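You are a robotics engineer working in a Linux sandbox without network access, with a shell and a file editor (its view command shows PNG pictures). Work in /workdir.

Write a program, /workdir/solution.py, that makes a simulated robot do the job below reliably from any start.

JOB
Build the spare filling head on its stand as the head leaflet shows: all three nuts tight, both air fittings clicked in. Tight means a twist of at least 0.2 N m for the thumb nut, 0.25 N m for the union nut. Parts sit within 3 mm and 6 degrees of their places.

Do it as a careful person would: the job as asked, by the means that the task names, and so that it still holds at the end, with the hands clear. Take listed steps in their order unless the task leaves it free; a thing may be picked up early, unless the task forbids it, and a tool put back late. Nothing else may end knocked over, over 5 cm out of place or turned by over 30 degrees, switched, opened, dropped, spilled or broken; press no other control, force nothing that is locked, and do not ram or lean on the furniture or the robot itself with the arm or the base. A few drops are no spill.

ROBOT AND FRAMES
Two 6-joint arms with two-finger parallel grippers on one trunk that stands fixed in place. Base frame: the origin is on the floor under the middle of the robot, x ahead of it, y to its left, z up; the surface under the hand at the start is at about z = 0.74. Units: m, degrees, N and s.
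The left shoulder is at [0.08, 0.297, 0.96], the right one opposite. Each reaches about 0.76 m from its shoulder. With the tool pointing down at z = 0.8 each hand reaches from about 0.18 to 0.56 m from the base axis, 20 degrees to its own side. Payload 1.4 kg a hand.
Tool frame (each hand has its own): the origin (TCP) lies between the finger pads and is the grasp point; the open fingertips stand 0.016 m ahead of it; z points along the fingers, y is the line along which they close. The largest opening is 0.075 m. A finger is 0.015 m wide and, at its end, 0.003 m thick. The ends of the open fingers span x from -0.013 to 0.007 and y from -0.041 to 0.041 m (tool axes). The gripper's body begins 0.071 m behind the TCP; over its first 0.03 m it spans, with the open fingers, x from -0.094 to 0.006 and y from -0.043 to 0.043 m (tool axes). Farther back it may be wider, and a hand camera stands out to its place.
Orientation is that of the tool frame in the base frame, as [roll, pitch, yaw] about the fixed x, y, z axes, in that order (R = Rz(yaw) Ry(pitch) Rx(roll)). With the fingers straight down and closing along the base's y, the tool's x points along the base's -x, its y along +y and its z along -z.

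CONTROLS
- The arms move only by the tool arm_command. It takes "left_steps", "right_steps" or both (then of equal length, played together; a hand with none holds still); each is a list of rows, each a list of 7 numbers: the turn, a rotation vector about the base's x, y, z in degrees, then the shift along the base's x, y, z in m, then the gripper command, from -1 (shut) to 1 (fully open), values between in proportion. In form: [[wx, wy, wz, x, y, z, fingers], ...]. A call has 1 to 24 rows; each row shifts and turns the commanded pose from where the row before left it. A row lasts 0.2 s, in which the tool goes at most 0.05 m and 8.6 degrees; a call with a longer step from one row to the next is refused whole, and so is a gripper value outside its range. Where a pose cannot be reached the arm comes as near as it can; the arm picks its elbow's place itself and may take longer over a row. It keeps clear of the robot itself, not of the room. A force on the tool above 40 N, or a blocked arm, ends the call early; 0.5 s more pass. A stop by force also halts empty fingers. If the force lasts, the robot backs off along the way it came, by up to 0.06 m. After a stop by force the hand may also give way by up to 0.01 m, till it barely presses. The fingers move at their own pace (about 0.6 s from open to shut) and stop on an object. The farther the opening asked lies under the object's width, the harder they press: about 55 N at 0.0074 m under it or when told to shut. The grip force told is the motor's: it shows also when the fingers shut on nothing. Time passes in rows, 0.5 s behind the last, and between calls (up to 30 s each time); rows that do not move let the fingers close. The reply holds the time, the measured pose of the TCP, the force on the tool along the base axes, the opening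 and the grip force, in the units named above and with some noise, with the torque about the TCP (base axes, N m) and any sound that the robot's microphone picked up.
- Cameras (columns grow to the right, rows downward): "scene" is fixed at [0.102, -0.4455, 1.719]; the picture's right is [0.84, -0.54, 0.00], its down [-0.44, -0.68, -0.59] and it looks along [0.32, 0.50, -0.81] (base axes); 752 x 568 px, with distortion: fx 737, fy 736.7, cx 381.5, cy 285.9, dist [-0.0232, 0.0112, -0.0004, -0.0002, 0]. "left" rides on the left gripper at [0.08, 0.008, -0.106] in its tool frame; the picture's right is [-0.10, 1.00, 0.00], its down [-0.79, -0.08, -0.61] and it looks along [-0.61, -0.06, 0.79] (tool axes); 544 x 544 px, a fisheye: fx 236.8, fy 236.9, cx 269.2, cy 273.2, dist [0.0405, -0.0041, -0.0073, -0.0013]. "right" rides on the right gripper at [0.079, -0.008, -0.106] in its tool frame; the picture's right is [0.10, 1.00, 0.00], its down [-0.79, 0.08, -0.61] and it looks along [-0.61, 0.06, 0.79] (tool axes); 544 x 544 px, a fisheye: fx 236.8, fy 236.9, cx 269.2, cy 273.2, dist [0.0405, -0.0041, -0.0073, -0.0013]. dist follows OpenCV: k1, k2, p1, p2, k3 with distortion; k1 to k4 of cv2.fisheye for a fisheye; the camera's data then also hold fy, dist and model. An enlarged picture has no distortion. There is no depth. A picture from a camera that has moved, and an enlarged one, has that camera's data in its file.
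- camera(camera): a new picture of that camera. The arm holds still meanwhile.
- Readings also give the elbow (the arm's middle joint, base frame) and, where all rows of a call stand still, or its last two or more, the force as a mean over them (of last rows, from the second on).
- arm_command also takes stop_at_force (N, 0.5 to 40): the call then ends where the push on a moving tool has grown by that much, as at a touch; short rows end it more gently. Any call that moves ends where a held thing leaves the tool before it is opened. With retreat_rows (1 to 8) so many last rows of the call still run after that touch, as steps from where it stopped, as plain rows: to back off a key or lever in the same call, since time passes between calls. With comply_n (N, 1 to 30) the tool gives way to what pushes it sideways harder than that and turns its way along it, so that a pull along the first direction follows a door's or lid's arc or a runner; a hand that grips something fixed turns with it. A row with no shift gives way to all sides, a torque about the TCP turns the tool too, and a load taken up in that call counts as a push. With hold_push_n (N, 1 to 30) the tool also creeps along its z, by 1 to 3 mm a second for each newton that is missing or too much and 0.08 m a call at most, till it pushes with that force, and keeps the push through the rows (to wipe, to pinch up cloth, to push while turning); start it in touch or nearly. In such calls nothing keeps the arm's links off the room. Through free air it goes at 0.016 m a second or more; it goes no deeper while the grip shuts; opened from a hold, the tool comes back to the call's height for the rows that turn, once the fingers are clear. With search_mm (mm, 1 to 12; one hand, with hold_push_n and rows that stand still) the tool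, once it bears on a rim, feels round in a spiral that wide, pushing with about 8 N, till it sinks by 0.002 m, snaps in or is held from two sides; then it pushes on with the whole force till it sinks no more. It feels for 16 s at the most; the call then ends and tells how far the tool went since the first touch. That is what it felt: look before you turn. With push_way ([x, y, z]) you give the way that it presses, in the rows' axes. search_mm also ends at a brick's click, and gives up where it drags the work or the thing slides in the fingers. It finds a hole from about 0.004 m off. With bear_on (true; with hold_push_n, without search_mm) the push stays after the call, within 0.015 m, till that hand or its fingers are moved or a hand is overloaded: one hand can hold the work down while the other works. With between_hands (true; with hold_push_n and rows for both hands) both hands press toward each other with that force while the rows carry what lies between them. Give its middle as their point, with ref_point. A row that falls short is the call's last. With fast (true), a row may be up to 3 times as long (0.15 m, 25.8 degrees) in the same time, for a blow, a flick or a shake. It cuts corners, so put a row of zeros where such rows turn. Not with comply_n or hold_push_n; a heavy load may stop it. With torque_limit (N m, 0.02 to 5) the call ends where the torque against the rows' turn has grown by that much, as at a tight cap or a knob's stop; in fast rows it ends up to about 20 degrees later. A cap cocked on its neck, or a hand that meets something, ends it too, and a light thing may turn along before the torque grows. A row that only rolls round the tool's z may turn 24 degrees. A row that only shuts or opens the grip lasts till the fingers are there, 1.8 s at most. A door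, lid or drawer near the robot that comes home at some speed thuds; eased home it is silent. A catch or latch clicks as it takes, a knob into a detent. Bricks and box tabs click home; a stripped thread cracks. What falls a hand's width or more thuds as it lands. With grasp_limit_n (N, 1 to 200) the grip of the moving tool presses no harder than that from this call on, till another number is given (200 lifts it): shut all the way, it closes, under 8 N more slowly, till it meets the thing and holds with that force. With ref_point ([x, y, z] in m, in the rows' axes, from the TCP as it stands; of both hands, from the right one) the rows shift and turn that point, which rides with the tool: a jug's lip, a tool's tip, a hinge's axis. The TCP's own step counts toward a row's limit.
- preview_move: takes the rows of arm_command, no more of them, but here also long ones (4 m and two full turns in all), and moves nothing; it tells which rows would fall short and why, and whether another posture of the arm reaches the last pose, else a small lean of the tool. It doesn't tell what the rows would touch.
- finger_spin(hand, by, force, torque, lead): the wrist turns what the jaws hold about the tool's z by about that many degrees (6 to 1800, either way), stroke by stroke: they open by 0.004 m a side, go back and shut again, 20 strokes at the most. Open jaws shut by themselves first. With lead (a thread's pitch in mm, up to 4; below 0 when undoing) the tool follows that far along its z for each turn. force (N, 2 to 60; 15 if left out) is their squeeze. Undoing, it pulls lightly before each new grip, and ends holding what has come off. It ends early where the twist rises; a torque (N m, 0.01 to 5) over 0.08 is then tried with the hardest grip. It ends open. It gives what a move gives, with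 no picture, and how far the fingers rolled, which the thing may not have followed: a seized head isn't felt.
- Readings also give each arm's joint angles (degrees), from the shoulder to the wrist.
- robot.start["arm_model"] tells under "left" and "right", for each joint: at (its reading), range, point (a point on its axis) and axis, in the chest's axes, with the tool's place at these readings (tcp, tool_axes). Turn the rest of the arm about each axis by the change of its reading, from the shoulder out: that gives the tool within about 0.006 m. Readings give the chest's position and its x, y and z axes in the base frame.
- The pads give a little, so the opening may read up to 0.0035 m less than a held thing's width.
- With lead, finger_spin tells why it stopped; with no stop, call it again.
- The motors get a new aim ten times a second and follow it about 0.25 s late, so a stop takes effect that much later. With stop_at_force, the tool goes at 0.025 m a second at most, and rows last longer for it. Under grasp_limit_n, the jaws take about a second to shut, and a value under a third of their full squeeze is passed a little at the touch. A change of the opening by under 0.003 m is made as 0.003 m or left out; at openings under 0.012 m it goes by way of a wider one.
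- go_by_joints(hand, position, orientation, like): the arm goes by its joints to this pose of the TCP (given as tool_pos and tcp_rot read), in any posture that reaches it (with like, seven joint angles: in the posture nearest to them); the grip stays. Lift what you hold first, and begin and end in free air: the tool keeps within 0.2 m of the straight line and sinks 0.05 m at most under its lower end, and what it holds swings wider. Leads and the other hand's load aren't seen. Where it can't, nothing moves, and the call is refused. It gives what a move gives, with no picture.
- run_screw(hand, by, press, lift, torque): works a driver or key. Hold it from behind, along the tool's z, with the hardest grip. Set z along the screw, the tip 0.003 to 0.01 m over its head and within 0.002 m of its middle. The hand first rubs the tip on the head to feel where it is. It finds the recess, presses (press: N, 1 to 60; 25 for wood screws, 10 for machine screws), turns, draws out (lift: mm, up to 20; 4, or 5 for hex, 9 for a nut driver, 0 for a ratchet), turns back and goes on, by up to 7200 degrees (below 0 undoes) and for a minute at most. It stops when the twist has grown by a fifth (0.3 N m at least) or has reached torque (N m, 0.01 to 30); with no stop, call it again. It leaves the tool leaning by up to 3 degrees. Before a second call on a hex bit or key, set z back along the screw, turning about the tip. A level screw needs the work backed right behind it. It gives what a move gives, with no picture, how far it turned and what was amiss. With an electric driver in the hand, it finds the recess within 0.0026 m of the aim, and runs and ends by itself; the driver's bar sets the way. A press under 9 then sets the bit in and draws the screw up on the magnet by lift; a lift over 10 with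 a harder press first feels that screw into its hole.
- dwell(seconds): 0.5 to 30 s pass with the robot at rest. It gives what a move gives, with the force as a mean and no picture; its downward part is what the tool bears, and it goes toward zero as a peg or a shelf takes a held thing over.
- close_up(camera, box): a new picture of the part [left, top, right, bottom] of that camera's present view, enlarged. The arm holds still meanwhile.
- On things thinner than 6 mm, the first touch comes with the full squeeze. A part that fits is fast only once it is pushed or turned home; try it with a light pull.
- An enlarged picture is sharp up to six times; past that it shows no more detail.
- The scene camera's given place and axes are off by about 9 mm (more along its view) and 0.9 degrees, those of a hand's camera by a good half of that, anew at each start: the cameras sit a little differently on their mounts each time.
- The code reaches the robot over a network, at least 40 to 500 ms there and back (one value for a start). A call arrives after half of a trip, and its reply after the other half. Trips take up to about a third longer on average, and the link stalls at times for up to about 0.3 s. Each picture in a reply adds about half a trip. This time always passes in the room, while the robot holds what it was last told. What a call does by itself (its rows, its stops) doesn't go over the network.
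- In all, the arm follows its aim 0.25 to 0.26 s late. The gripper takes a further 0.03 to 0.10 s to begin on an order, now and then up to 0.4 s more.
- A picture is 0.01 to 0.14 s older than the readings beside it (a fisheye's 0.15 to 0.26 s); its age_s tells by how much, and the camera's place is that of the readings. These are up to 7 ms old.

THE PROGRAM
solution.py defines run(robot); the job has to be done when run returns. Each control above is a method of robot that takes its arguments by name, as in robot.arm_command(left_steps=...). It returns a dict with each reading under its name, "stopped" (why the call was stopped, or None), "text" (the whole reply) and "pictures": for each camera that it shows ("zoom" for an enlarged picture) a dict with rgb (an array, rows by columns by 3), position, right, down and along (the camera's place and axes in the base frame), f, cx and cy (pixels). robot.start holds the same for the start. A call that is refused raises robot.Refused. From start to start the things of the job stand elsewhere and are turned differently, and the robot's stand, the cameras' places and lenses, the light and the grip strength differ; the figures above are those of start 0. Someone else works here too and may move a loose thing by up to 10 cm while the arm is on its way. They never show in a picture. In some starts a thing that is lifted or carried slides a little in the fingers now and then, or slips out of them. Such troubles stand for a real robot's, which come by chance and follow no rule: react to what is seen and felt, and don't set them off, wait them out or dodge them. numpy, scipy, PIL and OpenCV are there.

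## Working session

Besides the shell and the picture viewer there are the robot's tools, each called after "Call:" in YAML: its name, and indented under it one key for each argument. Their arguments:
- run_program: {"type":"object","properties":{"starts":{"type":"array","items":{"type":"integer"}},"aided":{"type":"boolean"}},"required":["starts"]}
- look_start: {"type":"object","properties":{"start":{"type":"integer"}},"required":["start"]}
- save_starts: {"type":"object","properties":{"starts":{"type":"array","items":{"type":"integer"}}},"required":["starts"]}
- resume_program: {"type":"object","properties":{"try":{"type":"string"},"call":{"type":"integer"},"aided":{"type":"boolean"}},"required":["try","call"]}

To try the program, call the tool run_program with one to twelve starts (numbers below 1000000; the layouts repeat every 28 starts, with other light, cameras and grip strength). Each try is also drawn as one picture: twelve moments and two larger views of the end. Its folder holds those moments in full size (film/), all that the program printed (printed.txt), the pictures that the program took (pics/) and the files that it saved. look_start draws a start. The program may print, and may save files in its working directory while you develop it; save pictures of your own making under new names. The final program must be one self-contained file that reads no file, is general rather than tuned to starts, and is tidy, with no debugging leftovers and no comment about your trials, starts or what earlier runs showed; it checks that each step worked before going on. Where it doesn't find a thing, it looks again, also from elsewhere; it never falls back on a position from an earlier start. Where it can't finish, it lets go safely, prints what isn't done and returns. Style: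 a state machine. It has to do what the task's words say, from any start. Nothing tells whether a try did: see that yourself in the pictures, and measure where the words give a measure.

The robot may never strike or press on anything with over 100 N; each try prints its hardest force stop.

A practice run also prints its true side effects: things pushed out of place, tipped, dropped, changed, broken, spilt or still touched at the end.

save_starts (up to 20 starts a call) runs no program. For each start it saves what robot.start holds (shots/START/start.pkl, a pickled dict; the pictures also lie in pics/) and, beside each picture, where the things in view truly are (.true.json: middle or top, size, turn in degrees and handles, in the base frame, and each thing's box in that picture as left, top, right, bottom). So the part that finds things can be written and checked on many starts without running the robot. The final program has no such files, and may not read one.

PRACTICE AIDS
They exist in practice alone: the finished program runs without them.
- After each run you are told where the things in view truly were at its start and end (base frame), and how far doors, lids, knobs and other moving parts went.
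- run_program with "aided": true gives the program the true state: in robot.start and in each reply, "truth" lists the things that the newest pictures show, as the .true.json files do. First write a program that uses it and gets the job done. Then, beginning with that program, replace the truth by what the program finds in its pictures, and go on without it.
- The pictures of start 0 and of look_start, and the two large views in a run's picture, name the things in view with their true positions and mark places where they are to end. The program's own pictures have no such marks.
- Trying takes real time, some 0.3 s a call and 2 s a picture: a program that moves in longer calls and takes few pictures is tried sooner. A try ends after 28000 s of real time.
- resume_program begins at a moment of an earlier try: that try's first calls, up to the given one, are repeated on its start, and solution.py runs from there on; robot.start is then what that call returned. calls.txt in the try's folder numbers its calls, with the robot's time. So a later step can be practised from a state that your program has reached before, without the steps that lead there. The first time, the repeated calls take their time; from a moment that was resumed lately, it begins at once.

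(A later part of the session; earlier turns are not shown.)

```bash
cd /workdir; cat src/a_geom.py src/b_shapes.py
```

```text
import functools
import itertools
import math

import cv2
import numpy as np
from scipy import ndimage
from scipy.spatial import ConvexHull
from scipy.spatial.transform import Rotation

MM = 0.001
DEG = math.pi / 180
EX, EY, EZ = np.eye(3)
HANDS = ("left", "right")


# --------------------------------------------------------------------------
# Poses (4 x 4 matrices)
# --------------------------------------------------------------------------

def unit(v):
    v = np.asarray(v, float)
    return v / np.maximum(np.linalg.norm(v, axis=-1, keepdims=True), 1e-12)


def norm(v):
    return float(np.linalg.norm(v))


def wrap(angle, period=2 * math.pi):
    return (angle + period / 2) % period - period / 2


def rot(vector):
    return cv2.Rodrigues(np.asarray(vector, float))[0]


def rotvec(matrix):
    return Rotation.from_matrix(matrix).as_rotvec()


def pose(position=(0, 0, 0), rotation=None):
    T = np.eye(4)
    T[:3, 3] = position
    if rotation is not None:
        T[:3, :3] = rotation
    return T


def inv(T):
    return pose(-T[:3, :3].T @ T[:3, 3], T[:3, :3].T)


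def apply(T, points):
    return np.asarray(points) @ T[:3, :3].T + T[:3, 3]


def shifted(T, vector):
    return pose(T[:3, 3] + vector, T[:3, :3])


def turned(T, vector, about):
    R = rot(vector)
    return pose(about + R @ (T[:3, 3] - about), R @ T[:3, :3])


def between(A, B, share):
    turn = rotvec(B[:3, :3] @ A[:3, :3].T)
    return pose(A[:3, 3] + share * (B[:3, 3] - A[:3, 3]), rot(share * turn) @ A[:3, :3])


def gap(A, B):
    """Shift and turn, in base axes, that lead from pose A to pose B."""
    return B[:3, 3] - A[:3, 3], rotvec(B[:3, :3] @ A[:3, :3].T)


def swing(a, b):
    """The smallest turn, as a rotation vector, that lays direction a on b."""
    axis = np.cross(a, b)
    if norm(axis) < 1e-9:
        axis = np.cross(a, EX if abs(a[0]) < 0.9 else EY) * 1e-9
    return unit(axis) * math.atan2(norm(axis), np.dot(a, b))


def heading(angle):
    return np.array([math.cos(angle), math.sin(angle), 0.0])


def other(hand):
    return HANDS[1 - HANDS.index(hand)]


# --------------------------------------------------------------------------
# Arm kinematics
# --------------------------------------------------------------------------

class Chain:
    """Closed-form kinematics of one arm.

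    The angles are swivel, shoulder, elbow, wrist pitch, wrist yaw and roll,
    in radians; all are zero with the upper arm upright and the tool ahead.
    """
    SHOULDER, UPPER, FORE = 0.020, 0.264, (0.245, 0.060)
    WRIST, HAND, OFF_AXIS = 0.074, 0.1663, 0.044
    TOOL = np.array([[0.0, 0, 1], [0, 1, 0], [-1, 0, 0]])
    MOTORS = [0, 1, 3, 4, 5, 6]
    MIDDLE = np.array([0, 0, 90, 0, 90, 0])

    def __init__(self, start, hand):
        model = start["arm_model"][hand]
        side = -1 if hand == "left" else 1
        self.sign = np.array([side, 1, 1, 1, -side, side])
        self.foot = np.array([*model["point"][0][:2], round(start["chest position"][2], 2)])
        ends = self.angles(np.array(model["range"]).T)
        self.low, self.high = ends.min(0), ends.max(0)

    def angles(self, reading):
        return (np.asarray(reading)[..., self.MOTORS] - self.MIDDLE) * self.sign * DEG

    def frames(self, q):
        """Poses of the upper arm, the forearm, the wrist and the tool."""
        R1 = rot(EZ * q[0])
        R2 = R1 @ rot(EY * q[1])
        R3 = R2 @ rot(EY * q[2])
        R4 = R3 @ rot(EY * q[3])
        R = R4 @ rot(EZ * q[4]) @ rot(EX * q[5]) @ self.TOOL
        shoulder = self.foot + R1[:, 0] * self.SHOULDER
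        elbow = shoulder + R2[:, 2] * self.UPPER
        pitch = elbow + R3[:, 0] * self.FORE[0] + R3[:, 2] * self.FORE[1]
        tcp = pitch + R4[:, 0] * self.WRIST + R[:, 2] * self.HAND + R[:, 0] * self.OFF_AXIS
        return pose(shoulder, R2), pose(elbow, R3), pose(pitch, R4), pose(tcp, R)

    def tool(self, q):
        return self.frames(q)[-1]

    def links(self, q):
        """Tool pose, a point on each joint's axis, and the axes."""
        upper, fore, wrist, T = self.frames(q)
        middle = apply(wrist, EX * self.WRIST)
        points = np.array([self.foot, upper[:3, 3], fore[:3, 3], wrist[:3, 3], middle, middle])
        return T, points, np.array([EZ, upper[:3, 1], upper[:3, 1], upper[:3, 1], wrist[:3, 2], T[:3, 2]])

    def jacobian(self, q):
        T, points, axes = self.links(q)
        return np.vstack([np.cross(axes, T[:3, 3] - points).T, axes.T])

    def room(self, q):
        """The angle left to the joints' ends and to a straight elbow."""
        bend = q[..., 2] + math.atan2(*self.FORE)
        return np.minimum(np.minimum(q - self.low, self.high - q).min(-1), bend - 12 * DEG)

    def solve(self, T):
        """Angles for one pose or a stack of poses; out of reach the elbow is straight."""
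        T = np.asarray(T)
        x, y, z, p = (T[..., :3, i] for i in range(4))
        w = p - z * self.HAND - x * self.OFF_AXIS - self.foot
        swivel = np.arctan2(w[..., 1], w[..., 0])
        c, s = np.cos(swivel), np.sin(swivel)
        yaw = np.arcsin(np.clip(c * z[..., 1] - s * z[..., 0], -1, 1))
        slope = np.arctan2(-z[..., 2], c * z[..., 0] + s * z[..., 1])
        up = np.stack([c * np.sin(slope), s * np.sin(slope), np.cos(slope)], -1)
        roll = np.arctan2((y * up).sum(-1), -(x * up).sum(-1))
        out = np.hypot(w[..., 0], w[..., 1]) - self.SHOULDER - self.WRIST * np.cos(slope)
        rise = w[..., 2] + self.WRIST * np.sin(slope)
        fore = math.hypot(*self.FORE)
        cosine = (out ** 2 + rise ** 2 - self.UPPER ** 2 - fore ** 2) / (2 * self.UPPER * fore)
        bend = np.arccos(np.clip(cosine, -1, 1))
        shoulder = np.arctan2(out, rise) - np.arctan2(fore * np.sin(bend), self.UPPER + fore * np.cos(bend))
        elbow = bend - math.atan2(*self.FORE)
        return np.stack([swivel, shoulder, elbow, slope - shoulder - elbow, yaw, roll], -1)

    def read(self, reply, hand):
        """Best estimate of the angles from a reply's joint, tool and elbow readings."""
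        q = self.angles(reply[hand + "_joint angles"])
        R = Rotation.from_euler("xyz", reply[hand + "_tcp_rot"], degrees=True).as_matrix()
        T, points, axes = self.links(q)
        elbow = np.cross(axes, points[2] - points).T * [1, 1, 0, 0, 0, 0]
        A = np.vstack([self.jacobian(q), elbow, np.eye(6)])
        b = np.concatenate([*gap(T, pose(reply[hand + "_tool_pos"], R)),
                            reply[hand + "_elbow"] - points[2], np.zeros(6)])
        weight = 1 / np.repeat([0.1 * MM, 0.05 * DEG, 0.3 * MM, 0.04 * DEG], [3, 3, 3, 6])
        return q + np.linalg.lstsq(A * weight[:, None], b * weight, rcond=None)[0]


# --------------------------------------------------------------------------
# Solids: their edges, where rays meet them, and how far points are from them
# --------------------------------------------------------------------------

def line_samples(a, b, step):
    count = max(1, round(norm(b - a) / step))
    share = (np.arange(count)[:, None] + 0.5) / count
    return np.hstack([a + share * (b - a), np.tile(unit(b - a), (count, 1))])


def circle_samples(centre, radius, step):
    angle = np.linspace(0, 2 * math.pi, max(8, round(2 * math.pi * radius / step)), endpoint=False)
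    c, s, zero = np.cos(angle), np.sin(angle), 0 * angle
    return np.hstack([centre + radius * np.stack([c, s, zero], 1), np.stack([-s, c, zero], 1)])


def rectangle(length, width, corner=0.0, at=(0, 0)):
    points = []
    for k, (sx, sy) in enumerate([(1, 1), (-1, 1), (-1, -1), (1, -1)]):
        for angle in (k + np.linspace(0, 1, 3 if corner else 1)) * math.pi / 2:
            points.append([at[0] + sx * (length / 2 - corner) + corner * math.cos(angle),
                           at[1] + sy * (width / 2 - corner) + corner * math.sin(angle)])
    return np.array(points)


def outside_by(outline, xy):
    """How far points lie outside a convex, anticlockwise outline."""
    along = unit(np.roll(outline, -1, 0) - outline)
    outward = np.stack([along[:, 1], -along[:, 0]], 1)
    return (xy @ outward.T - (outline * outward).sum(1)).max(-1)


class Lathe:
    """A turned solid. Rows are (radius, height[, paint from here on]) in mm, up the outside."""

    def __init__(self, rows, at=(0, 0)):
        self.at = np.array([*at, 0]) * MM
        self.profile = np.array([row[:2] for row in rows], float) * MM
        self.paints = list(itertools.accumulate(rows, lambda paint, row: (row + (paint,))[2], initial=0))[1:]
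        radius = self.profile[:, 0].max()
        self.low = self.at + [-radius, -radius, self.profile[:, 1].min()]
        self.high = self.at + [radius, radius, self.profile[:, 1].max()]

    def faces(self):
        return zip(self.profile, np.roll(self.profile, -1, 0), self.paints)

    def creases(self, step):
        return [circle_samples(self.at + EZ * z, r, step) for r, z in self.profile if r > 0]

    def outlines(self, eye, step):
        eye = eye - self.at
        found = []
        for (r0, z0), (r1, z1), _ in self.faces():
            if z1 - z0 > step / 2:
                cosine = (r0 + (r1 - r0) / (z1 - z0) * (eye[2] - z0)) / (norm(eye[:2]) + 1e-9)
                for side in (-1, 1) if abs(cosine) < 1 else ():
                    way = heading(math.atan2(eye[1], eye[0]) + side * math.acos(cosine))
                    found.append(line_samples(self.at + way * r0 + EZ * z0, self.at + way * r1 + EZ * z1, step))
        return found

    def hits(self, eye, rays):
        ox, oy, oz = eye - self.at
        dx, dy, dz = rays.T
        flat, toward, off = dx * dx + dy * dy, ox * dx + oy * dy, ox * ox + oy * oy
        for (r0, z0), (r1, z1), paint in self.faces():
            if z0 == z1:
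                t = (z0 - oz) / dz
                square = off + t * (2 * toward + t * flat)
                yield t, (square - r0 * r0) * (square - r1 * r1) <= 0, paint
            elif r0 + r1 > 0:
                slope = (r1 - r0) / (z1 - z0)
                r = r0 + slope * (oz - z0)
                a, b = flat - (slope * dz) ** 2 + 1e-12, toward - r * slope * dz
                square = b * b - a * (off - r * r)
                t = (-b - np.sign(z1 - z0) * np.sqrt(np.abs(square))) / a
                z = oz + t * dz
                yield t, (square > 0) & ((z - z0) * (z - z1) <= 0), paint

    def distance(self, points):
        p = points - self.at
        radius, z = np.hypot(p[:, 0], p[:, 1]), p[:, 2]
        nearest = np.full(len(p), np.inf)
        for (r0, z0), (r1, z1), _ in self.faces():
            if z1 > z0:
                aside = radius - np.interp(z, [z0, z1], [r0, r1])
                nearest = np.minimum(nearest, corner_distance(aside, np.maximum(z0 - z, z - z1)))
        return nearest


class Slab:
    """An upright prism, in mm, with convex windows and round bores (x, y, radius) through it."""

    def __init__(self, outline, bottom, top, paint, windows=(), bores=()):
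        self.outline, self.paint = outline * MM, paint
        self.windows = [window * MM for window in windows]
        self.bores = np.array(bores, float).reshape(-1, 3) * MM
        self.low = np.append(self.outline.min(0), bottom * MM)
        self.high = np.append(self.outline.max(0), top * MM)
        loops = [self.outline] + self.windows
        self.walls = np.vstack(loops), np.vstack([np.roll(loop, -1, 0) for loop in loops])

    def creases(self, step):
        found = []
        for z in {self.low[2], self.high[2]}:
            found += [line_samples(np.append(a, z), np.append(b, z), step) for a, b in zip(*self.walls)
                      if norm(b - a) > step / 2]
            found += [circle_samples(np.array([x, y, z]), r, step) for x, y, r in self.bores]
        return found

    def outlines(self, eye, step):
        if self.high[2] - self.low[2] < step:
            return []
        to = self.outline - eye[:2]
        ahead = to.mean(0)
        bearing = np.arctan2(to @ [-ahead[1], ahead[0]], to @ ahead)
        corners = self.outline if len(to) == 4 else self.outline[[bearing.argmin(), bearing.argmax()]]
        return [line_samples(np.append(c, self.low[2]), np.append(c, self.high[2]), step) for c in corners]

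    def hits(self, eye, rays):
        t = ((self.high[2] if eye[2] > self.low[2] else self.low[2]) - eye[2]) / rays[:, 2]
        xy = eye[:2] + t[:, None] * rays[:, :2]
        yield t, self.aside(xy) <= 0, self.paint
        a, along = self.walls[0] - eye[:2], self.walls[1] - self.walls[0]
        cross = rays[:, :1] * along[:, 1] - rays[:, 1:2] * along[:, 0] + 1e-15
        t = (a[:, 0] * along[:, 1] - a[:, 1] * along[:, 0]) / cross
        share = (a[:, 0] * rays[:, 1:2] - a[:, 1] * rays[:, :1]) / cross
        z = eye[2] + t * rays[:, 2:]
        t = np.where((t > 0) & (abs(share - 0.5) <= 0.5) & (z > self.low[2]) & (z < self.high[2]), t, np.inf).min(1)
        yield t, np.isfinite(t), self.paint
        flat = (rays[:, :2] ** 2).sum(1) + 1e-12
        for x, y, r in self.bores:
            off = eye[:2] - (x, y)
            toward = rays[:, :2] @ off
            square = toward ** 2 - flat * (off @ off - r * r)
            t = (np.sqrt(np.abs(square)) - toward) / flat
            z = eye[2] + t * rays[:, 2]
            yield t, (square > 0) & (z > self.low[2]) & (z < self.high[2]), self.paint

    def aside(self, xy):
        far = outside_by(self.outline, xy)
        for window in self.windows:
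            far = np.maximum(far, -outside_by(window, xy))
        for x, y, r in self.bores:
            far = np.maximum(far, r - np.hypot(xy[:, 0] - x, xy[:, 1] - y))
        return far

    def distance(self, points):
        z = points[:, 2]
        return corner_distance(self.aside(points[:, :2]), np.maximum(self.low[2] - z, z - self.high[2]))


class Hull:
    """The convex hull of some points, in mm. It hides and obstructs but offers no edges."""

    def __init__(self, points, paint):
        self.points, self.paint = np.array(points, float) * MM, paint
        self.planes = np.unique(ConvexHull(self.points).equations.round(7), axis=0)
        self.low, self.high = self.points.min(0), self.points.max(0)

    def creases(self, step):
        return []

    def outlines(self, eye, step):
        return []

    def hits(self, eye, rays):
        rate = rays @ self.planes[:, :3].T + 1e-15
        t = -(self.planes[:, :3] @ eye + self.planes[:, 3]) / rate
        enter = np.where(rate < 0, t, -np.inf).max(1)
        yield enter, enter < np.where(rate > 0, t, np.inf).min(1), self.paint

    def distance(self, points):
        return (points @ self.planes[:, :3].T + self.planes[:, 3]).max(1)


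class Wire:
    """Lines through points, in mm. They offer edges but neither hide nor obstruct."""

    def __init__(self, *lines):
        self.lines = [np.array(line, float) * MM for line in lines]
        self.low, self.high = np.vstack(self.lines).min(0), np.vstack(self.lines).max(0)

    def creases(self, step):
        return [line_samples(a, b, step) for line in self.lines for a, b in itertools.pairwise(line)]

    def outlines(self, eye, step):
        return []

    def hits(self, eye, rays):
        return []

    def distance(self, points):
        return np.full(len(points), np.inf)


def corner_distance(a, b):
    return np.hypot(np.maximum(a, 0), np.maximum(b, 0)) + np.minimum(np.maximum(a, b), 0)


class Shape:
    """A union of solids."""

    def __init__(self, *solids):
        self.solids = solids
        self.low = np.min([solid.low for solid in solids], 0)
        self.high = np.max([solid.high for solid in solids], 0)
        self.middle, self.radius = (self.low + self.high) / 2, norm(self.high - self.low) / 2
        self.corners = np.array(list(itertools.product(*zip(self.low, self.high))))

    @functools.lru_cache(maxsize=200)
    def creases(self, step):
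        return np.vstack([np.zeros((0, 6))] + [row for solid in self.solids for row in solid.creases(step)])

    def edges(self, eye, step):
        """Rows of a point and a direction along the creases and the outline seen from eye."""
        return np.vstack([self.creases(step)] + [row for solid in self.solids for row in solid.outlines(eye, step)])

    def cast(self, eye, rays):
        """For unit rays from eye: the distance to the surface, and its paint."""
        depth, paints = np.full(len(rays), np.inf), np.zeros(len(rays), int)
        for solid in self.solids:
            to = (solid.low + solid.high) / 2 - eye
            near = np.flatnonzero(to @ to - np.maximum(rays @ to, 0) ** 2 <= norm(solid.high - solid.low) ** 2 / 4)
            if len(near):
                for t, met, paint in solid.hits(eye, rays[near] + 1e-12):
                    met = met & (t > 0) & (t < depth[near])
                    depth[near[met]], paints[near[met]] = t[met], paint
        return depth, paints

    def distance(self, points):
        return np.min([solid.distance(points) for solid in self.solids], 0)


class Body:
    """A shape at a pose."""

    def __init__(self, shape, T):
        self.shape, self.T = shape, T

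    @property
    def middle(self):
        return apply(self.T, self.shape.middle)

    def cast(self, eye, rays):
        return self.shape.cast(apply(inv(self.T), eye), rays @ self.T[:3, :3])

    def distance(self, points, within):
        """Distance of points from the body; only exact up to within."""
        local = apply(inv(self.T), points)
        far = np.maximum(self.shape.low - local, local - self.shape.high).max(1)
        near = far < within
        if near.any():
            far[near] = self.shape.distance(local[near])
        return far


def cast(bodies, eye, rays):
    """For unit rays from eye: distance, paint and index of the first body met."""
    depth, paints, which = np.full(len(rays), np.inf), np.zeros(len(rays), int), np.full(len(rays), -1)
    for index, body in enumerate(bodies):
        to = body.middle - eye
        near = np.flatnonzero(to @ to - np.maximum(rays @ to, 0) ** 2 <= body.shape.radius ** 2)
        if len(near):
            t, paint = body.cast(eye, rays[near])
            first = t < depth[near]
            depth[near[first]], paints[near[first]], which[near[first]] = t[first], paint[first], index
    return depth, paints, which


def in_sight(points, eye, bodies):
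    distance = np.linalg.norm(points - eye, axis=1)
    return cast(bodies, eye, (points - eye) / distance[:, None])[0] > distance - 0.3 * MM
```

```bash
cd /workdir; cat src/c_models.py src/c_robot.py
```

```text
# --------------------------------------------------------------------------
# The bench and the parts (mm). World axes: the origin is on the table under
# the middle of the stand, x runs along it to the valve's end, z is up.
# --------------------------------------------------------------------------

NOTHING, BEIGE, GREY, SLATE, STEEL, LIGHT, WHITE, BLACK, NAVY, BLUE, RED, OCHRE, YELLOW, BROWN, DARK, PRINT = range(16)
POST_X, VALVE_X, WINDOW_X, EYE_X = 115, 35, -36, -80
PLATE_TOP = 100


def rod(radius, bottom, top, paint, at=(0, 0)):
    return Lathe([(0, bottom, paint), (radius, bottom), (radius, top), (0, top)], at)


def ring(inner, outer, height, paint):
    return Lathe([(inner, 0, paint), (outer, 0), (outer, height), (inner, height)])


def box(xs, ys, zs):
    return list(itertools.product(xs, ys, zs))


def fitting(spigot, collar, paint):
    return Shape(Lathe([(0, 0, STEEL), (spigot - 1, 0), (spigot, 1), (spigot, 9), (collar, 9), (collar, 13.5),
                        (collar - 0.7, 13.5, paint), (collar - 0.7, 28.5, SLATE), (collar - 0.6, 31),
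                        (2, 31, DARK), (2, 20), (0, 20)]))


TABLE = Shape(Slab(np.array([[1300, 430], [-428, 430], [-428, -269.5], [1300, -269.5]]), 0, 0, BEIGE))
STAND = Shape(Slab(rectangle(279.5, 100, 8), 0, 8, GREY),
              Slab(rectangle(93.5, 68, 4, (VALVE_X, 0)), 8, 13, BLACK, [rectangle(81.7, 56, 0, (VALVE_X, 0))]),
              Slab(rectangle(70, 16, 0, (-59.6, -35.6)), 8.2, 8.2, YELLOW),
              *[rod(4.5, 8, 10.5, STEEL, (x, y)) for x in (-128, 128) for y in (-38, 38)])
POST = Shape(Lathe([(0, 8, STEEL), (14.2, 8), (14.2, 12), (9.9, 12), (9.9, 78), (3.95, 78), (3.95, 113),
                    (2.8, 114.2), (0, 114.2)]))
HOLDER = Shape(Slab(rectangle(130, 240, 6), 0, 22, SLATE, [rectangle(33, 29, 0, (30, 0))],
                    [(-35, 85, 11.2), (35, 85, 9), (-35, -85, 6.3), (35, -85, 4.3), (-40, 0, 3.3)]))
REST = Shape(*[Slab(rectangle(7, 60, 0, (x, 0)), 0, 8, LIGHT) for x in (-12, 12)], Slab(rectangle(17, 10), 0, 4, LIGHT))

BUFFER = Shape(ring(4.5, 11, 12, BLACK))
DISH = Shape(Slab(rectangle(80, 54, 5), 0, 18, NAVY, [rectangle(76.4, 50.4, 3.2)]),
             Hull(box((-38.2, 38.2), (-25.2, 25.2), (0, 2)), NAVY))
PLATE = Shape(Slab(rectangle(260, 60, 5), 0, 10, LIGHT, [rectangle(33, 29, 0, (WINDOW_X, 0))],
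                   [(POST_X, 0, 4.5), (-POST_X, 0, 4.5), (EYE_X, 0, 6.3), (VALVE_X, 0, 24.9)]),
              *[rod(2.3, 10, 16.7, STEEL, (VALVE_X + x, 0)) for x in (-32, 32)])
THUMB_NUT = Shape(Lathe([(4.2, 0, OCHRE), (7.5, 0), (7.5, 7.4), (12.9, 7.4), (12.9, 19.9), (4.2, 19.9, DARK)]))
VALVE_BODY = Shape(Lathe([(11.3, 0, STEEL), (23, 0), (24.4, 1.5), (24.4, 54.5), (28, 54.5), (28, 58.3), (24.4, 58.3),
                          (24.4, 78.8), (21, 78.8, DARK), (21, 4), (11.3, 4)]),
                   *[Slab(rectangle(14, 22.2, 0, (side * 31.4, 0)), 54.5, 62.5, STEEL, [], [(side * 32.2, 0, 3)])
                     for side in (-1, 1)])
LINER = Shape(Lathe([(6, 0, WHITE), (9, 0), (10.5, 2), (10.5, 16), (19, 16), (20.4, 18), (20.4, 103),
                     (15, 103, LIGHT), (15, 30), (6, 20)]))
STEM = Shape(Lathe([(0, 0, STEEL), (7.7, 0), (8.7, 1), (8.7, 26), (5, 26), (5, 56.2), (14.2, 56.2), (14.2, 59.6),
                    (5, 59.6), (5, 96.8), (3.8, 98), (0, 98)]))
GASKET = Shape(ring(21, 24.4, 5, RED))
SPRING = Shape(ring(10.4, 12.4, 25.5, STEEL))
CYLINDER = Shape(Lathe([(0, 10, LIGHT), (21, 10), (21, 0), (24.5, 0), (24.5, 14), (20, 14), (20, 22, NAVY),
                        (20, 34, LIGHT), (20, 48), (4.3, 48), (4.3, 38), (0, 38)]))
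UNION_NUT = Shape(Lathe([(25, 0, STEEL), (29.2, 0), (29.2, 30.7), (28.6, 33.8), (20.5, 33.8), (20.5, 30.5),
                         (25, 30.5)]))
PHOTO_EYE = Shape(Lathe([(0, 0, STEEL), (5, 0), (5.9, 1), (5.9, 20), (8.3, 20), (8.3, 23.7), (7.35, 23.7, YELLOW),
                         (7.35, 43.8), (5.5, 45.9), (0, 45.9)]))
CAP_GRIPPER = Shape(Slab(rectangle(42, 38), 58.8, 63.3, LIGHT), Slab(rectangle(31.8, 27.8), 22, 58.8, LIGHT),
                    Slab(rectangle(31.8, 27.8), 63.3, 80, LIGHT, [], [(0, 0, 3.3)]),
                    *[Slab(rectangle(10.7, 22, 0, (x, 0)), 0, 22, BROWN) for x in (-9.7, 9.7)])
BLACK_FITTING = fitting(2.9, 7, BLACK)
BLUE_FITTING = fitting(3.9, 8, BLUE)


# --------------------------------------------------------------------------
# The robot's own shape (tool axes, mm)
# --------------------------------------------------------------------------

def finger_section(z):
    """At height z: the finger's far edge in x, and its thickness."""
    heights = [-72, -58, -44, -30, -11, 12, 16]
    return np.interp(z, heights, [-95, -95, -63, -48, -30, -9.5, -5.5]), np.interp(z, heights, [30, 30, 21, 15.5, 7.6, 3.5, 3])


def finger_shape(side):
    def rim(z):
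        far, thick = finger_section(z)
        return box((far - 1.2, 7.5), (-0.3 * side, (thick + 1) * side), (z + 1.2 * (z > 15),))
    return Shape(*[Hull(sum(map(rim, heights), []), DARK) for heights in ((16, -11), (-11, -44), (-44, -58, -72))])


def finger_points():
    points = []
    for z in (16, 13, 9, 5, 0, -5, -11, -18, -26, -35, -46, -58, -71):
        far, thick = finger_section(z)
        for x in np.linspace(far, 6.5, 2 + int((6.5 - far) / (8 - z / 6))):
            points += [(x, y, z) for y in np.linspace(0, thick, 2 + int(thick / 12))]
    return np.array(points) * MM


def balls(radius, a, b=None):
    """Rows of a centre and a radius that fill the way from a to b."""
    count = 1 if b is None else 2 + int(norm(np.subtract(a, b)) / radius)
    return np.hstack([np.linspace(a, a if b is None else b, count), np.full((count, 1), radius)]) * MM


FINGERS = {side: finger_shape(side) for side in (1, -1)}
FINGER_LINES = ([(6, 0.2, 15.7), (6, 2.2, 15.7)], [(5.5, 3.15, 14), (5.5, 7.55, -11), (5.5, 22.8, -48)],
                [(5, 0.1, 16), (-4, 0.1, 16)], [(-9.2, 0.1, 12), (-18.2, 0.1, 1.4), (-47.5, 2.2, -30)])
FINGER_EDGES = {side: Shape(Wire(*[np.array(line) * (1, side, 1) for line in FINGER_LINES])) for side in (1, -1)}
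FINGER_POINTS = finger_points()
PALM = Shape(Hull(box((-97, 8), (-47, 47), (-70, -98)), DARK), rod(32, -200, -98, DARK, (-44, 0)))
CAMERA = Shape(Hull(box((-16, 76), (-14, 14), (-116, -132)), DARK), Hull(box((70, 108), (-24, 24), (-102, -140)), DARK))
UPPER_ARM = Shape(Hull(box((-42, 42), (-48, 48), (-45, 305)), LIGHT))
FOREARM = Shape(Hull(box((-35, 35), (-42, 42), (-35, 35)) + box((20, 80), (-42, 42), (25, 95)), DARK),
                Hull(box((60, 282), (-42, 42), (25, 95)), LIGHT))
WRIST = Shape(Hull(box((0, 108), (-40, 40), (-36, 104)), DARK))
HAND_BALLS = np.vstack([balls(14, (x, -34, -84), (x, 34, -84)) for x in (-84, -64, -44, -24, -4)]
                       + [balls(31, (-44, 0, -110), (-44, 0, -185)), balls(18, (-82, 0, -105)),
                          balls(10, (0, 0, -125), (70, 0, -123)), balls(17, (89, -9, -121), (89, 9, -121))])
LINK_BALLS = [balls(48, (0, 0, 60), (0, 0, 264)), balls(42, (40, 0, 55), (245, 0, 60)), balls(38, (74, 0, 0), (74, 0, 72))]


def arm_bodies(frames, opening, with_camera=True):
    """The bodies of an arm with these link frames, as they hide things in pictures."""
    T = frames[-1]
    fingers = [Body(shape, T @ pose(EY * side * opening / 2)) for side, shape in FINGERS.items()]
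    links = [Body(shape, frame) for shape, frame in zip((UPPER_ARM, FOREARM, WRIST, PALM), frames)]
    return fingers + links + [Body(CAMERA, T)] * with_camera
```

```bash
cd /workdir; cat src/d_view.py src/e_calib.py dev/lib.py dev/exp_head.py
```

```text
# --------------------------------------------------------------------------
# Pictures, and the fitting of edges to them
# --------------------------------------------------------------------------

class Lens:
    """Maps between camera axes (right, down, along) and pixels."""

    def __init__(self, picture):
        self.focus = np.array([picture["f"], picture.get("fy", picture["f"])])
        self.centre = np.array([picture["cx"], picture["cy"]])
        self.size = np.array(picture["rgb"].shape[1::-1])
        self.fisheye = picture.get("model") == "fisheye"
        self.dist = np.array(picture.get("dist", np.zeros(5)))

    def bend(self, flat):
        square = (flat ** 2).sum(-1, keepdims=True) + 1e-18
        k = self.dist
        if self.fisheye:
            angle = np.arctan(np.sqrt(square))
            return flat * angle * np.polyval([*k[::-1], 1], angle ** 2) / np.sqrt(square)
        skew = 2 * flat * (flat @ k[[3, 2]])[..., None] + square * k[[3, 2]]
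        return flat * np.polyval([k[4], k[1], k[0], 1], square) + skew

    def pixels(self, points):
        return self.bend(points[..., :2] / np.maximum(points[..., 2:], 1e-4)) * self.focus + self.centre

    def rays(self, pixels):
        bent = (np.asarray(pixels, float) - self.centre) / self.focus
        if self.fisheye:
            angles = np.linspace(0, 1.3, 200)
            radius = np.linalg.norm(bent, axis=-1, keepdims=True) + 1e-12
            radii = angles * np.polyval([*self.dist[::-1], 1], angles ** 2)
            flat = bent / radius * np.tan(np.interp(radius, radii, angles))
        else:
            flat = bent
            for _ in range(4 if self.dist.any() else 0):
                flat = flat + bent - self.bend(flat)
        return unit(np.concatenate([flat, np.ones_like(flat[..., :1])], -1))

    def covers(self, pixels, margin=2):
        inside = ((pixels >= margin) & (pixels <= self.size - 1 - margin)).all(-1)
        if self.fisheye:
            inside &= np.linalg.norm(pixels - self.size / 2, axis=-1) < self.size[0] / 2 - margin - 6
        return inside


class View:
    """A picture with the best estimate T of its camera's pose."""
    TONE = np.log(np.arange(256, dtype=np.float32) + 25)

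    def __init__(self, picture):
        self.rgb, self.lens = picture["rgb"], Lens(picture)
        axes = np.array([picture["right"], picture["down"], picture["along"]]).T
        self.told = pose(picture["position"], Rotation.from_matrix(axes).as_matrix())
        self.T = self.told
        self.screens = []

    @property
    def eye(self):
        return self.T[:3, 3]

    def pixels(self, points):
        return self.lens.pixels((points - self.eye) @ self.T[:3, :3])

    def rays(self, pixels):
        return self.lens.rays(pixels) @ self.T[:3, :3].T

    def on_level(self, pixels, z):
        rays = self.rays(pixels)
        return self.eye + rays * (z - self.eye[2]) / np.minimum(rays[..., 2:], -1e-3)

    def pixel_size(self, point):
        return norm(point - self.eye) / self.lens.focus[0]

    def tone(self):
        return cv2.GaussianBlur(self.TONE[self.rgb], (0, 0), 0.7)

    def edges(self, body, others=(), spacing=4):
        """The visible edge samples of a body, in its own axes."""
        step = 2 ** (round(2 * math.log2(spacing * self.pixel_size(body.middle))) / 2)
        samples = body.shape.edges(apply(inv(body.T), self.eye), step)
        samples = samples[self.lens.covers(self.pixels(apply(body.T, samples[:, :3])))]
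        screens = [body] + [b for b in [*others, *self.screens] if b is not body]
        return samples[in_sight(apply(body.T, samples[:, :3]), self.eye, screens)]

    def draw(self, T, samples):
        """Points, pixels and pixel normals of edge samples of a body at pose T."""
        points = apply(T, samples[:, :3])
        pixels = self.pixels(points)
        along = unit(self.pixels(points + 1e-5 * samples[:, 3:] @ T[:3, :3].T) - pixels)
        return points, pixels, along[:, ::-1] * [1, -1]

    def contrast(self, pixels, normals, reach):
        """Strength of the edges met along each normal, at offsets of -reach to reach pixels."""
        offsets = np.arange(-reach - 1, reach + 2)[None, :, None]
        line = pixels[:, None] + offsets * normals[:, None]
        aside = 1.3 * normals[:, None, ::-1] * [1, -1]
        left, right = sample(self.tone, line + aside), sample(self.tone, line - aside)
        mean = (left + right + sample(self.tone, line)) / 3
        across = np.linalg.norm(mean[:, 2:] - mean[:, :-2], axis=-1) / 2
        return np.maximum(across - np.linalg.norm(left - right, axis=-1)[:, 1:-1] / 4, 0)

    def nearest_edges(self, pixels, normals, reach):
        """Offset along each normal to the likeliest edge, and a weight from 0 to 1."""
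        span = math.ceil(reach) + 1
        strength = self.contrast(pixels, normals, span)
        before, here, after = strength[:, :-2], strength[:, 1:-1], strength[:, 2:]
        offsets = np.arange(1 - span, span) + 0.5 * (after - before) / np.maximum(2 * here - before - after, 1e-6)
        merit = here / (here + 0.05) * np.exp(-np.minimum(offsets / reach, 9) ** 2)
        merit *= (here >= before) & (here > after) & (here > 0.012)
        best = np.arange(len(pixels)), merit.argmax(1)
        found = (merit[best] > 0) & self.lens.covers(pixels)
        return offsets[best] * found, here[best] ** 2 / (here[best] ** 2 + 0.03 ** 2) * found

    def grain(self, shrink):
        """Edge direction at each pixel of the shrunk picture, as a doubled angle."""
        tone = cv2.resize(self.tone, None, fx=1 / shrink, fy=1 / shrink, interpolation=cv2.INTER_AREA)
        gx, gy = (cv2.Scharr(tone, cv2.CV_32F, *order, scale=1 / 32) for order in ((1, 0), (0, 1)))
        xx, yy, xy = (cv2.transform(a * b, np.ones((1, 3))) for a, b in ((gx, gx), (gy, gy), (gx, gy)))
        energy = xx + yy
        scale = 0.7 * energy + 0.3 * cv2.dilate(energy, np.ones((3, 3))) + 0.03 ** 2
        return np.dstack([(xx - yy) / scale, 2 * xy / scale])


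def sample(image, pixels):
    """Interpolated values at an array of rows of pixels."""
    return cv2.remap(image, pixels.astype(np.float32), None, cv2.INTER_LINEAR, borderMode=cv2.BORDER_REPLICATE)


def doubled(normals):
    x, y = normals[..., 0], normals[..., 1]
    return np.stack([x * x - y * y, 2 * x * y], -1)


def slide(image, pixels, values, reach):
    """Sum of values times the image under them, for every shift of the pixels up to reach."""
    spots = np.rint(pixels).astype(int)
    low, high = spots.min(0), spots.max(0)
    stencil = np.zeros((*(high - low + 1)[::-1], values.shape[1]), np.float32)
    np.add.at(stencil, tuple((spots - low).T[::-1]), values)
    move = np.float32([[1, 0, reach - low[0]], [0, 1, reach - low[1]]])
    area = cv2.warpAffine(image, move, tuple(map(int, high - low + 1 + 2 * reach)), flags=cv2.INTER_NEAREST)
    return cv2.matchTemplate(area, stencil, cv2.TM_CCORR)


def pixel_rates(view, points, about):
    """Change of the points' pixels with a twist (a shift, and a turn about a point)."""
    here = view.pixels(points)
    rate = np.stack([view.pixels(points + 1e-5 * axis) - here for axis in np.eye(3)], 2) / 1e-5
    return np.concatenate([rate, np.cross((points - about)[:, None], rate)], 2)


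def motion(twist, about):
    return shifted(turned(np.eye(4), twist[3:], about), twist[:3])


def twists(shifts=(), turns=()):
    """One twist a row, from lists of shifts and turns."""
    return np.array([[*s, 0, 0, 0] for s in shifts] + [[0, 0, 0, *t] for t in turns], float)


class Match:
    """Finds the rigid motion M of some bodies that lays their edges on those in some views."""

    def __init__(self, views, bodies, others=(), about=None, spacing=5):
        self.views, self.bodies, self.others, self.spacing = views, bodies, others, spacing
        self.about = bodies[0].middle if about is None else about
        self.twist, self.support, self.information = np.zeros(6), 0.0, np.zeros((6, 6))
        self.collect()

    @property
    def M(self):
        return motion(self.twist, self.about)

    def collect(self):
        now = [Body(body.shape, self.M @ body.T) for body in self.bodies]
        around = now + [body for body in self.others if body not in self.bodies]
        self.samples = []
        for view in self.views:
            rows = [(view.edges(body, around, self.spacing), was.T) for body, was in zip(now, self.bodies)]
            rows = np.vstack([np.hstack([apply(T, s[:, :3]), s[:, 3:] @ T[:3, :3].T]) for s, T in rows])
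            if len(rows) >= 8:
                self.samples.append((view, rows))
        self.count = sum(len(rows) for _, rows in self.samples)

    def search(self, ranges, grain=3.0):
        """Tries a grid of motions within the ranges (one twist a row) and takes the best."""
        if not self.samples:
            return self
        drawn = [(view, *view.draw(self.M, rows[::len(rows) // 400 + 1])) for view, rows in self.samples]
        rates = [pixel_rates(view, points, self.about + self.twist[:3]) @ ranges.T for view, points, _, _ in drawn]
        spans = np.array([np.sqrt((rate ** 2).sum(1).mean(0)) for rate in rates])
        counts = np.maximum(spans.max(0) / grain, 0.5)
        counts = np.ceil(counts * min(1, (4000 / np.prod(2 * counts + 1)) ** (1 / len(counts)))).astype(int)
        grid = np.stack(np.meshgrid(*[np.linspace(-1, 1, 2 * n + 1) for n in counts]), -1).reshape(-1, len(counts))
        total = -0.03 * (grid ** 2).mean(1)
        for (view, _, pixels, normals), rate, span in zip(drawn, rates, spans):
            shrink = max(1, round((span / counts).max() / 1.7))
            field = cv2.GaussianBlur(view.grain(shrink), (0, 0), 0.7)
            tried = pixels + (grid @ rate.reshape(-1, len(counts)).T).reshape(len(grid), -1, 2)
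            found = sample(field, (tried + 0.5) / shrink - 0.5).reshape(len(grid), -1)
            total = total + found @ doubled(normals).ravel() / sum(len(row[2]) for row in drawn)
        self.twist = self.twist + grid[total.argmax()] @ ranges
        self.score = total.max()
        self.collect()
        return self

    def refine(self, spread, reaches=(5, 3, 2, 1.5)):
        """Least squares from here, the motion being expected within spread (one twist a row)."""
        for reach in reaches if self.samples else ():
            rates, misses, weights = [], [], []
            for view, rows in self.samples:
                points, pixels, normals = view.draw(self.M, rows)
                noise = math.hypot(1, 0.25 * MM / view.pixel_size(points.mean(0)))
                miss, weight = view.nearest_edges(pixels, normals, reach * math.sqrt(noise))
                rate = pixel_rates(view, points, self.about + self.twist[:3])
                rates.append(np.einsum("ni,nij->nj", normals, rate) / noise)
                misses.append(miss / noise)
                weights.append(weight)
            rates, misses, weights = np.vstack(rates), np.concatenate(misses), np.concatenate(weights)
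            wanted, A = misses + rates @ self.twist, rates @ spread.T
            for scale in (reach / 2, reach / 3, reach / 4):
                trust = weights / (1 + ((wanted - rates @ self.twist) / scale) ** 2)
                normal = (A.T * trust) @ A + np.eye(len(spread))
                self.twist = np.linalg.solve(normal, (A.T * trust) @ wanted) @ spread
            self.information = (rates.T * trust) @ rates
            self.support = float(np.mean(weights * (abs(wanted - rates @ self.twist) < 0.7)))
        return self

    def fit(self, spread):
        """Searches the ways within spread that show most in the views, then refines."""
        if not self.samples:
            return self
        drawn = [(view, *view.draw(self.M, rows)) for view, rows in self.samples]
        A = np.vstack([np.einsum("ni,nij->nj", normals, pixel_rates(view, points, self.about))
                       for view, points, _, normals in drawn]) @ spread.T
        _, sizes, ways = np.linalg.svd(A / math.sqrt(len(A)), full_matrices=False)
        if sizes[0] > 1.5:
            self.search(3 * ways[:3] @ spread, grain=2.0)
        if sizes[0] > 5:
            self.search((ways * np.minimum(3, max(4, sizes[0] / 2) / sizes)[:, None])[:4] @ spread, grain=1.5)
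        return self.refine(2 * spread, (5, 4, 3, 2, 1.5))


# --------------------------------------------------------------------------
# Where the arms truly are, learnt from every picture of the bench
# --------------------------------------------------------------------------

def carry(offset):
    """Turns a twist about a point into the same twist about that point plus offset."""
    A = np.eye(6)
    A[:3, 3:] = np.cross(np.eye(3), offset).T
    return A


def root(covariance):
    """Twists, one a row, that span this covariance."""
    values, vectors = np.linalg.eigh(covariance)
    return (vectors * np.sqrt(np.maximum(values, 0))).T


class Calibration:
    """Estimates the base's place at the bench and, for each arm, the joints' offsets and sag."""
    BASE = [20 * MM, 20 * MM, 1.5 * MM, 1.5 * DEG]
    ARM = [*np.array([0.8, 1, 2, 3, 3, 3.5, 0, 1.5, 1, 0.5, 0.5, 0]) * DEG, *[MM] * 3, *[0.4 * DEG] * 3]
    PRIOR = np.array(BASE + ARM + ARM)
    SCATTER = np.diag([0.6 * MM] * 3 + [0.15 * DEG] * 3) ** 2

    def __init__(self, chains, base):
        self.chains, self.first_base = chains, base
        self.sightings, self.covariance = [], np.eye(len(self.PRIOR))
        self.adopt(np.zeros(len(self.PRIOR)))

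    def adopt(self, state):
        self.state, values = state, state * self.PRIOR
        self.base = pose(values[:3], rot(EZ * values[3])) @ self.first_base
        arms = dict(zip(HANDS, values[4:].reshape(2, 3, 6)))
        self.offsets = {hand: arm[0] for hand, arm in arms.items()}
        self.sag = {hand: arm[1] for hand, arm in arms.items()}
        self.flange = {hand: motion(arm[2], np.zeros(3)) for hand, arm in arms.items()}

    @staticmethod
    def levers(q):
        upper, fore, slope = np.moveaxis(np.cumsum(q[..., 1:4], -1), -1, 0)
        elbow = np.cos(fore - 14 * DEG) + 0.4 * np.cos(slope) - 1
        return np.stack([0 * upper, 0.26 * (np.sin(upper) + elbow), elbow, np.cos(slope),
                         np.sin(q[..., 4]) * np.sin(slope), 0 * upper], -1)

    def error(self, hand, q):
        return self.offsets[hand] + self.sag[hand] * self.levers(q)

    def frames(self, hand, q):
        *links, tool = self.chains[hand].frames(q + self.error(hand, q))
        return [self.base @ frame for frame in (*links, tool @ self.flange[hand])]

    def jacobian(self, hand, q):
        J = self.chains[hand].jacobian(q + self.error(hand, q))
        return np.vstack([self.base[:3, :3] @ J[:3], self.base[:3, :3] @ J[3:]])

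    def solve(self, hand, T):
        true = self.chains[hand].solve(inv(self.base) @ T @ inv(self.flange[hand]))
        return true - self.error(hand, true - self.offsets[hand])

    def rates(self, hand, q):
        """The tool's pose, and how it moves with the state."""
        T, J = self.frames(hand, q)[-1], self.jacobian(hand, q)
        arm = np.hstack([J, J * self.levers(q), np.kron(np.eye(2), T[:3, :3])])
        arms = [arm * (side == hand) for side in HANDS]
        return T, np.hstack([carry(T[:3, 3])[:, [0, 1, 2, 5]], *arms]) * self.PRIOR

    def doubt(self, hand, q):
        """Covariance of the tool's pose."""
        A = self.rates(hand, q)[1]
        return A @ self.covariance @ A.T + self.SCATTER

    def learn(self, hand, q, seen, information):
        """Takes in that the tool was seen at this pose, with this information about its twist."""
        covariance = np.linalg.inv(information + np.eye(6)) + self.SCATTER
        self.sightings = self.sightings[:20] + self.sightings[20:][-50:]
        self.sightings.append((hand, q, seen, root(np.linalg.inv(covariance))))
        for turn in range(3 if len(self.sightings) < 20 else 1):
            normal, pull = np.eye(len(self.state)), -self.state
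            for side, angles, tool, whiten in self.sightings:
                T, A = self.rates(side, angles)
                A, miss = whiten @ A, whiten @ np.concatenate(gap(T, tool))
                expected = np.eye(6) + (turn == 0) * A @ self.covariance @ A.T
                trust = 1 / (1 + miss @ np.linalg.solve(expected, miss) / 20)
                normal, pull = normal + trust * A.T @ A, pull + trust * A.T @ miss
            self.covariance = np.linalg.inv(normal)
            self.adopt(self.state + self.covariance @ pull)
import sys,pickle,glob,json,time,os
sys.path[:0]=['/workdir/dev']
for _f in sorted(glob.glob('/workdir/src/*.py')): exec(compile(open(_f).read(),_f,'exec'))
from plot import panel,grid
np.set_printoptions(precision=2,suppress=True,linewidth=220)
def start(s): return pickle.load(open(f'/workdir/shots/{s}/start.pkl','rb'))
def truth(s):
    seen={}
    for c in ('scene','left','right'):
        for t in json.load(open(f'/workdir/shots/{s%28}/pics/000_{c}.true.json'))['things']: seen[(t['name'],tuple(t['centre']))]=t
    return list(seen.values())
def overlay(view,bodies,scale=1,crop=None,others=None,spacing=4,size=None):
    im=view.rgb; o=np.zeros(2)
    if crop is not None:
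        px=view.pixels(apply(crop.T,crop.shape.corners)); c=(px.min(0)+px.max(0))/2; r=int((px.max(0)-px.min(0)).max()/2*1.05+4)
        o=np.rint(c-r); im=cv2.warpAffine(im,np.float32([[1,0,-o[0]],[0,1,-o[1]]]),(2*r,2*r))
    if size: scale=size/im.shape[1]
    im=cv2.resize(im,None,fx=scale,fy=scale,interpolation=cv2.INTER_CUBIC)
    for k,b in enumerate(bodies):
        s=view.edges(b,bodies if others is None else others,spacing)
        if not len(s): continue
        for p in (view.draw(b.T,s)[1]-o+0.5)*scale-0.5:
            x,y=np.rint(p).astype(int)
            if 0<=x<im.shape[1] and 0<=y<im.shape[0]: im[y,x]=[(0,255,0),(255,0,255),(0,255,255),(255,60,0)][k%4]
    return im
if os.path.exists('/workdir/dev/p.png'): os.remove('/workdir/dev/p.png')
def silhouette(view,bodies,im=None,step=2):
    im=(255*(view.rgb/255)**0.7).astype(np.uint8) if im is None else im
    h,w=view.rgb.shape[:2]; px=np.stack(np.meshgrid(np.arange(0,w,step),np.arange(0,h,step)),-1)
    which=cast(bodies,view.eye,view.rays(px.reshape(-1,2)))[2].reshape(px.shape[:2])
    e=(which!=np.roll(which,1,0))|(which!=np.roll(which,1,1))
    im[px[e][:,1],px[e][:,0]]=(0,255,0); return im
def stand_of(s):
    g=[t for t in truth(s) if 'gasket' in t['name']][0]['centre']; o=np.round((np.array(g[:2])+[.16,.29]-[.015,.02])/.05)*.05+[.015,.02]
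    return pose([*o,.74],rot(-EZ*90*DEG))
import pickle
class X:
    def __init__(s,robot):
        s.robot=robot; s.last=robot.start; s.log=[]
        st=pickle.load(open('/workdir/shots/0/start.pkl','rb'))
        s.C={h:Chain(st,h) for h in HANDS}
        s.cmd={h:s.rd(h) for h in HANDS}; s.g={h:1 for h in HANDS}
    def rd(s,h): return pose(s.last[h+'_tool_pos'],Rotation.from_euler('xyz',s.last[h+'_tcp_rot'],degrees=True).as_matrix())
    def sync(s,h):
        s.cmd[h]=s.rd(h)
        s.last=s.robot.go_by_joints(hand=h,position=s.last[h+'_tool_pos'],orientation=s.last[h+'_tcp_rot'],like=s.last[h+'_joint angles'])
        s.log.append(('sync',h,s.C[h].solve(s.cmd[h])[None],{k:v for k,v in s.last.items() if k not in('text','truth')}))
    def go(s,h,qs,tag,g=None,**kw):
        rows=[]
        if g is not None: s.g[h]=g
        for q in qs:
            T=s.C[h].tool(q); d,w=gap(s.cmd[h],T); s.cmd[h]=T
            if norm(d)<1e-7 and norm(w)<1e-7: d=w=np.zeros(3)
            rows.append([*(w/DEG),*d,s.g[h]])
        for i in range(0,len(rows),24):
            s.last=s.robot.arm_command(**{h+'_steps':np.array(rows[i:i+24]).tolist()},**kw)
            bad=[v for k,v in s.last.items() if 'out of reach' in k] or s.last['stopped']
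            if bad: break
        s.log.append((tag,h,np.array(qs),{k:v for k,v in s.last.items() if k not in('text','truth')}))
        if bad:
            print('STOP',tag,bad)
            if s.last['stopped']: s.cmd[h]=s.rd(h)
            else: s.sync(h)
    def move(s,h,q1,tag='go',g=None):
        if np.shape(q1)==(4,4): q1=s.C[h].solve(q1)
        q0=s.C[h].solve(s.cmd[h])
        n=int(np.abs(q1-q0).sum()/(6*DEG))+2
        n=max(n,int(np.abs(q1-q0)[:3].max()/(3.5*DEG))+2)
        s.go(h,[q0+(q1-q0)*t for t in np.linspace(0,1,n+1)[1:]]+[q1]*2,tag,g)
        return q1
    def pic(s,cam,box=None,tag='pic'):
        r=s.robot.camera(camera=cam) if box is None else s.robot.close_up(camera=cam,box=[int(b) for b in box])
        p=list(r['pictures'].values())[0]
        s.log.append((tag,cam,p,{k:v for k,v in s.last.items() if k not in('text','truth','pictures')}))
    def save(s): pickle.dump(s.log,open('log.pkl','wb'))
def run(robot):
    x=X(robot)
    try: main(x)
    finally: x.save()
```

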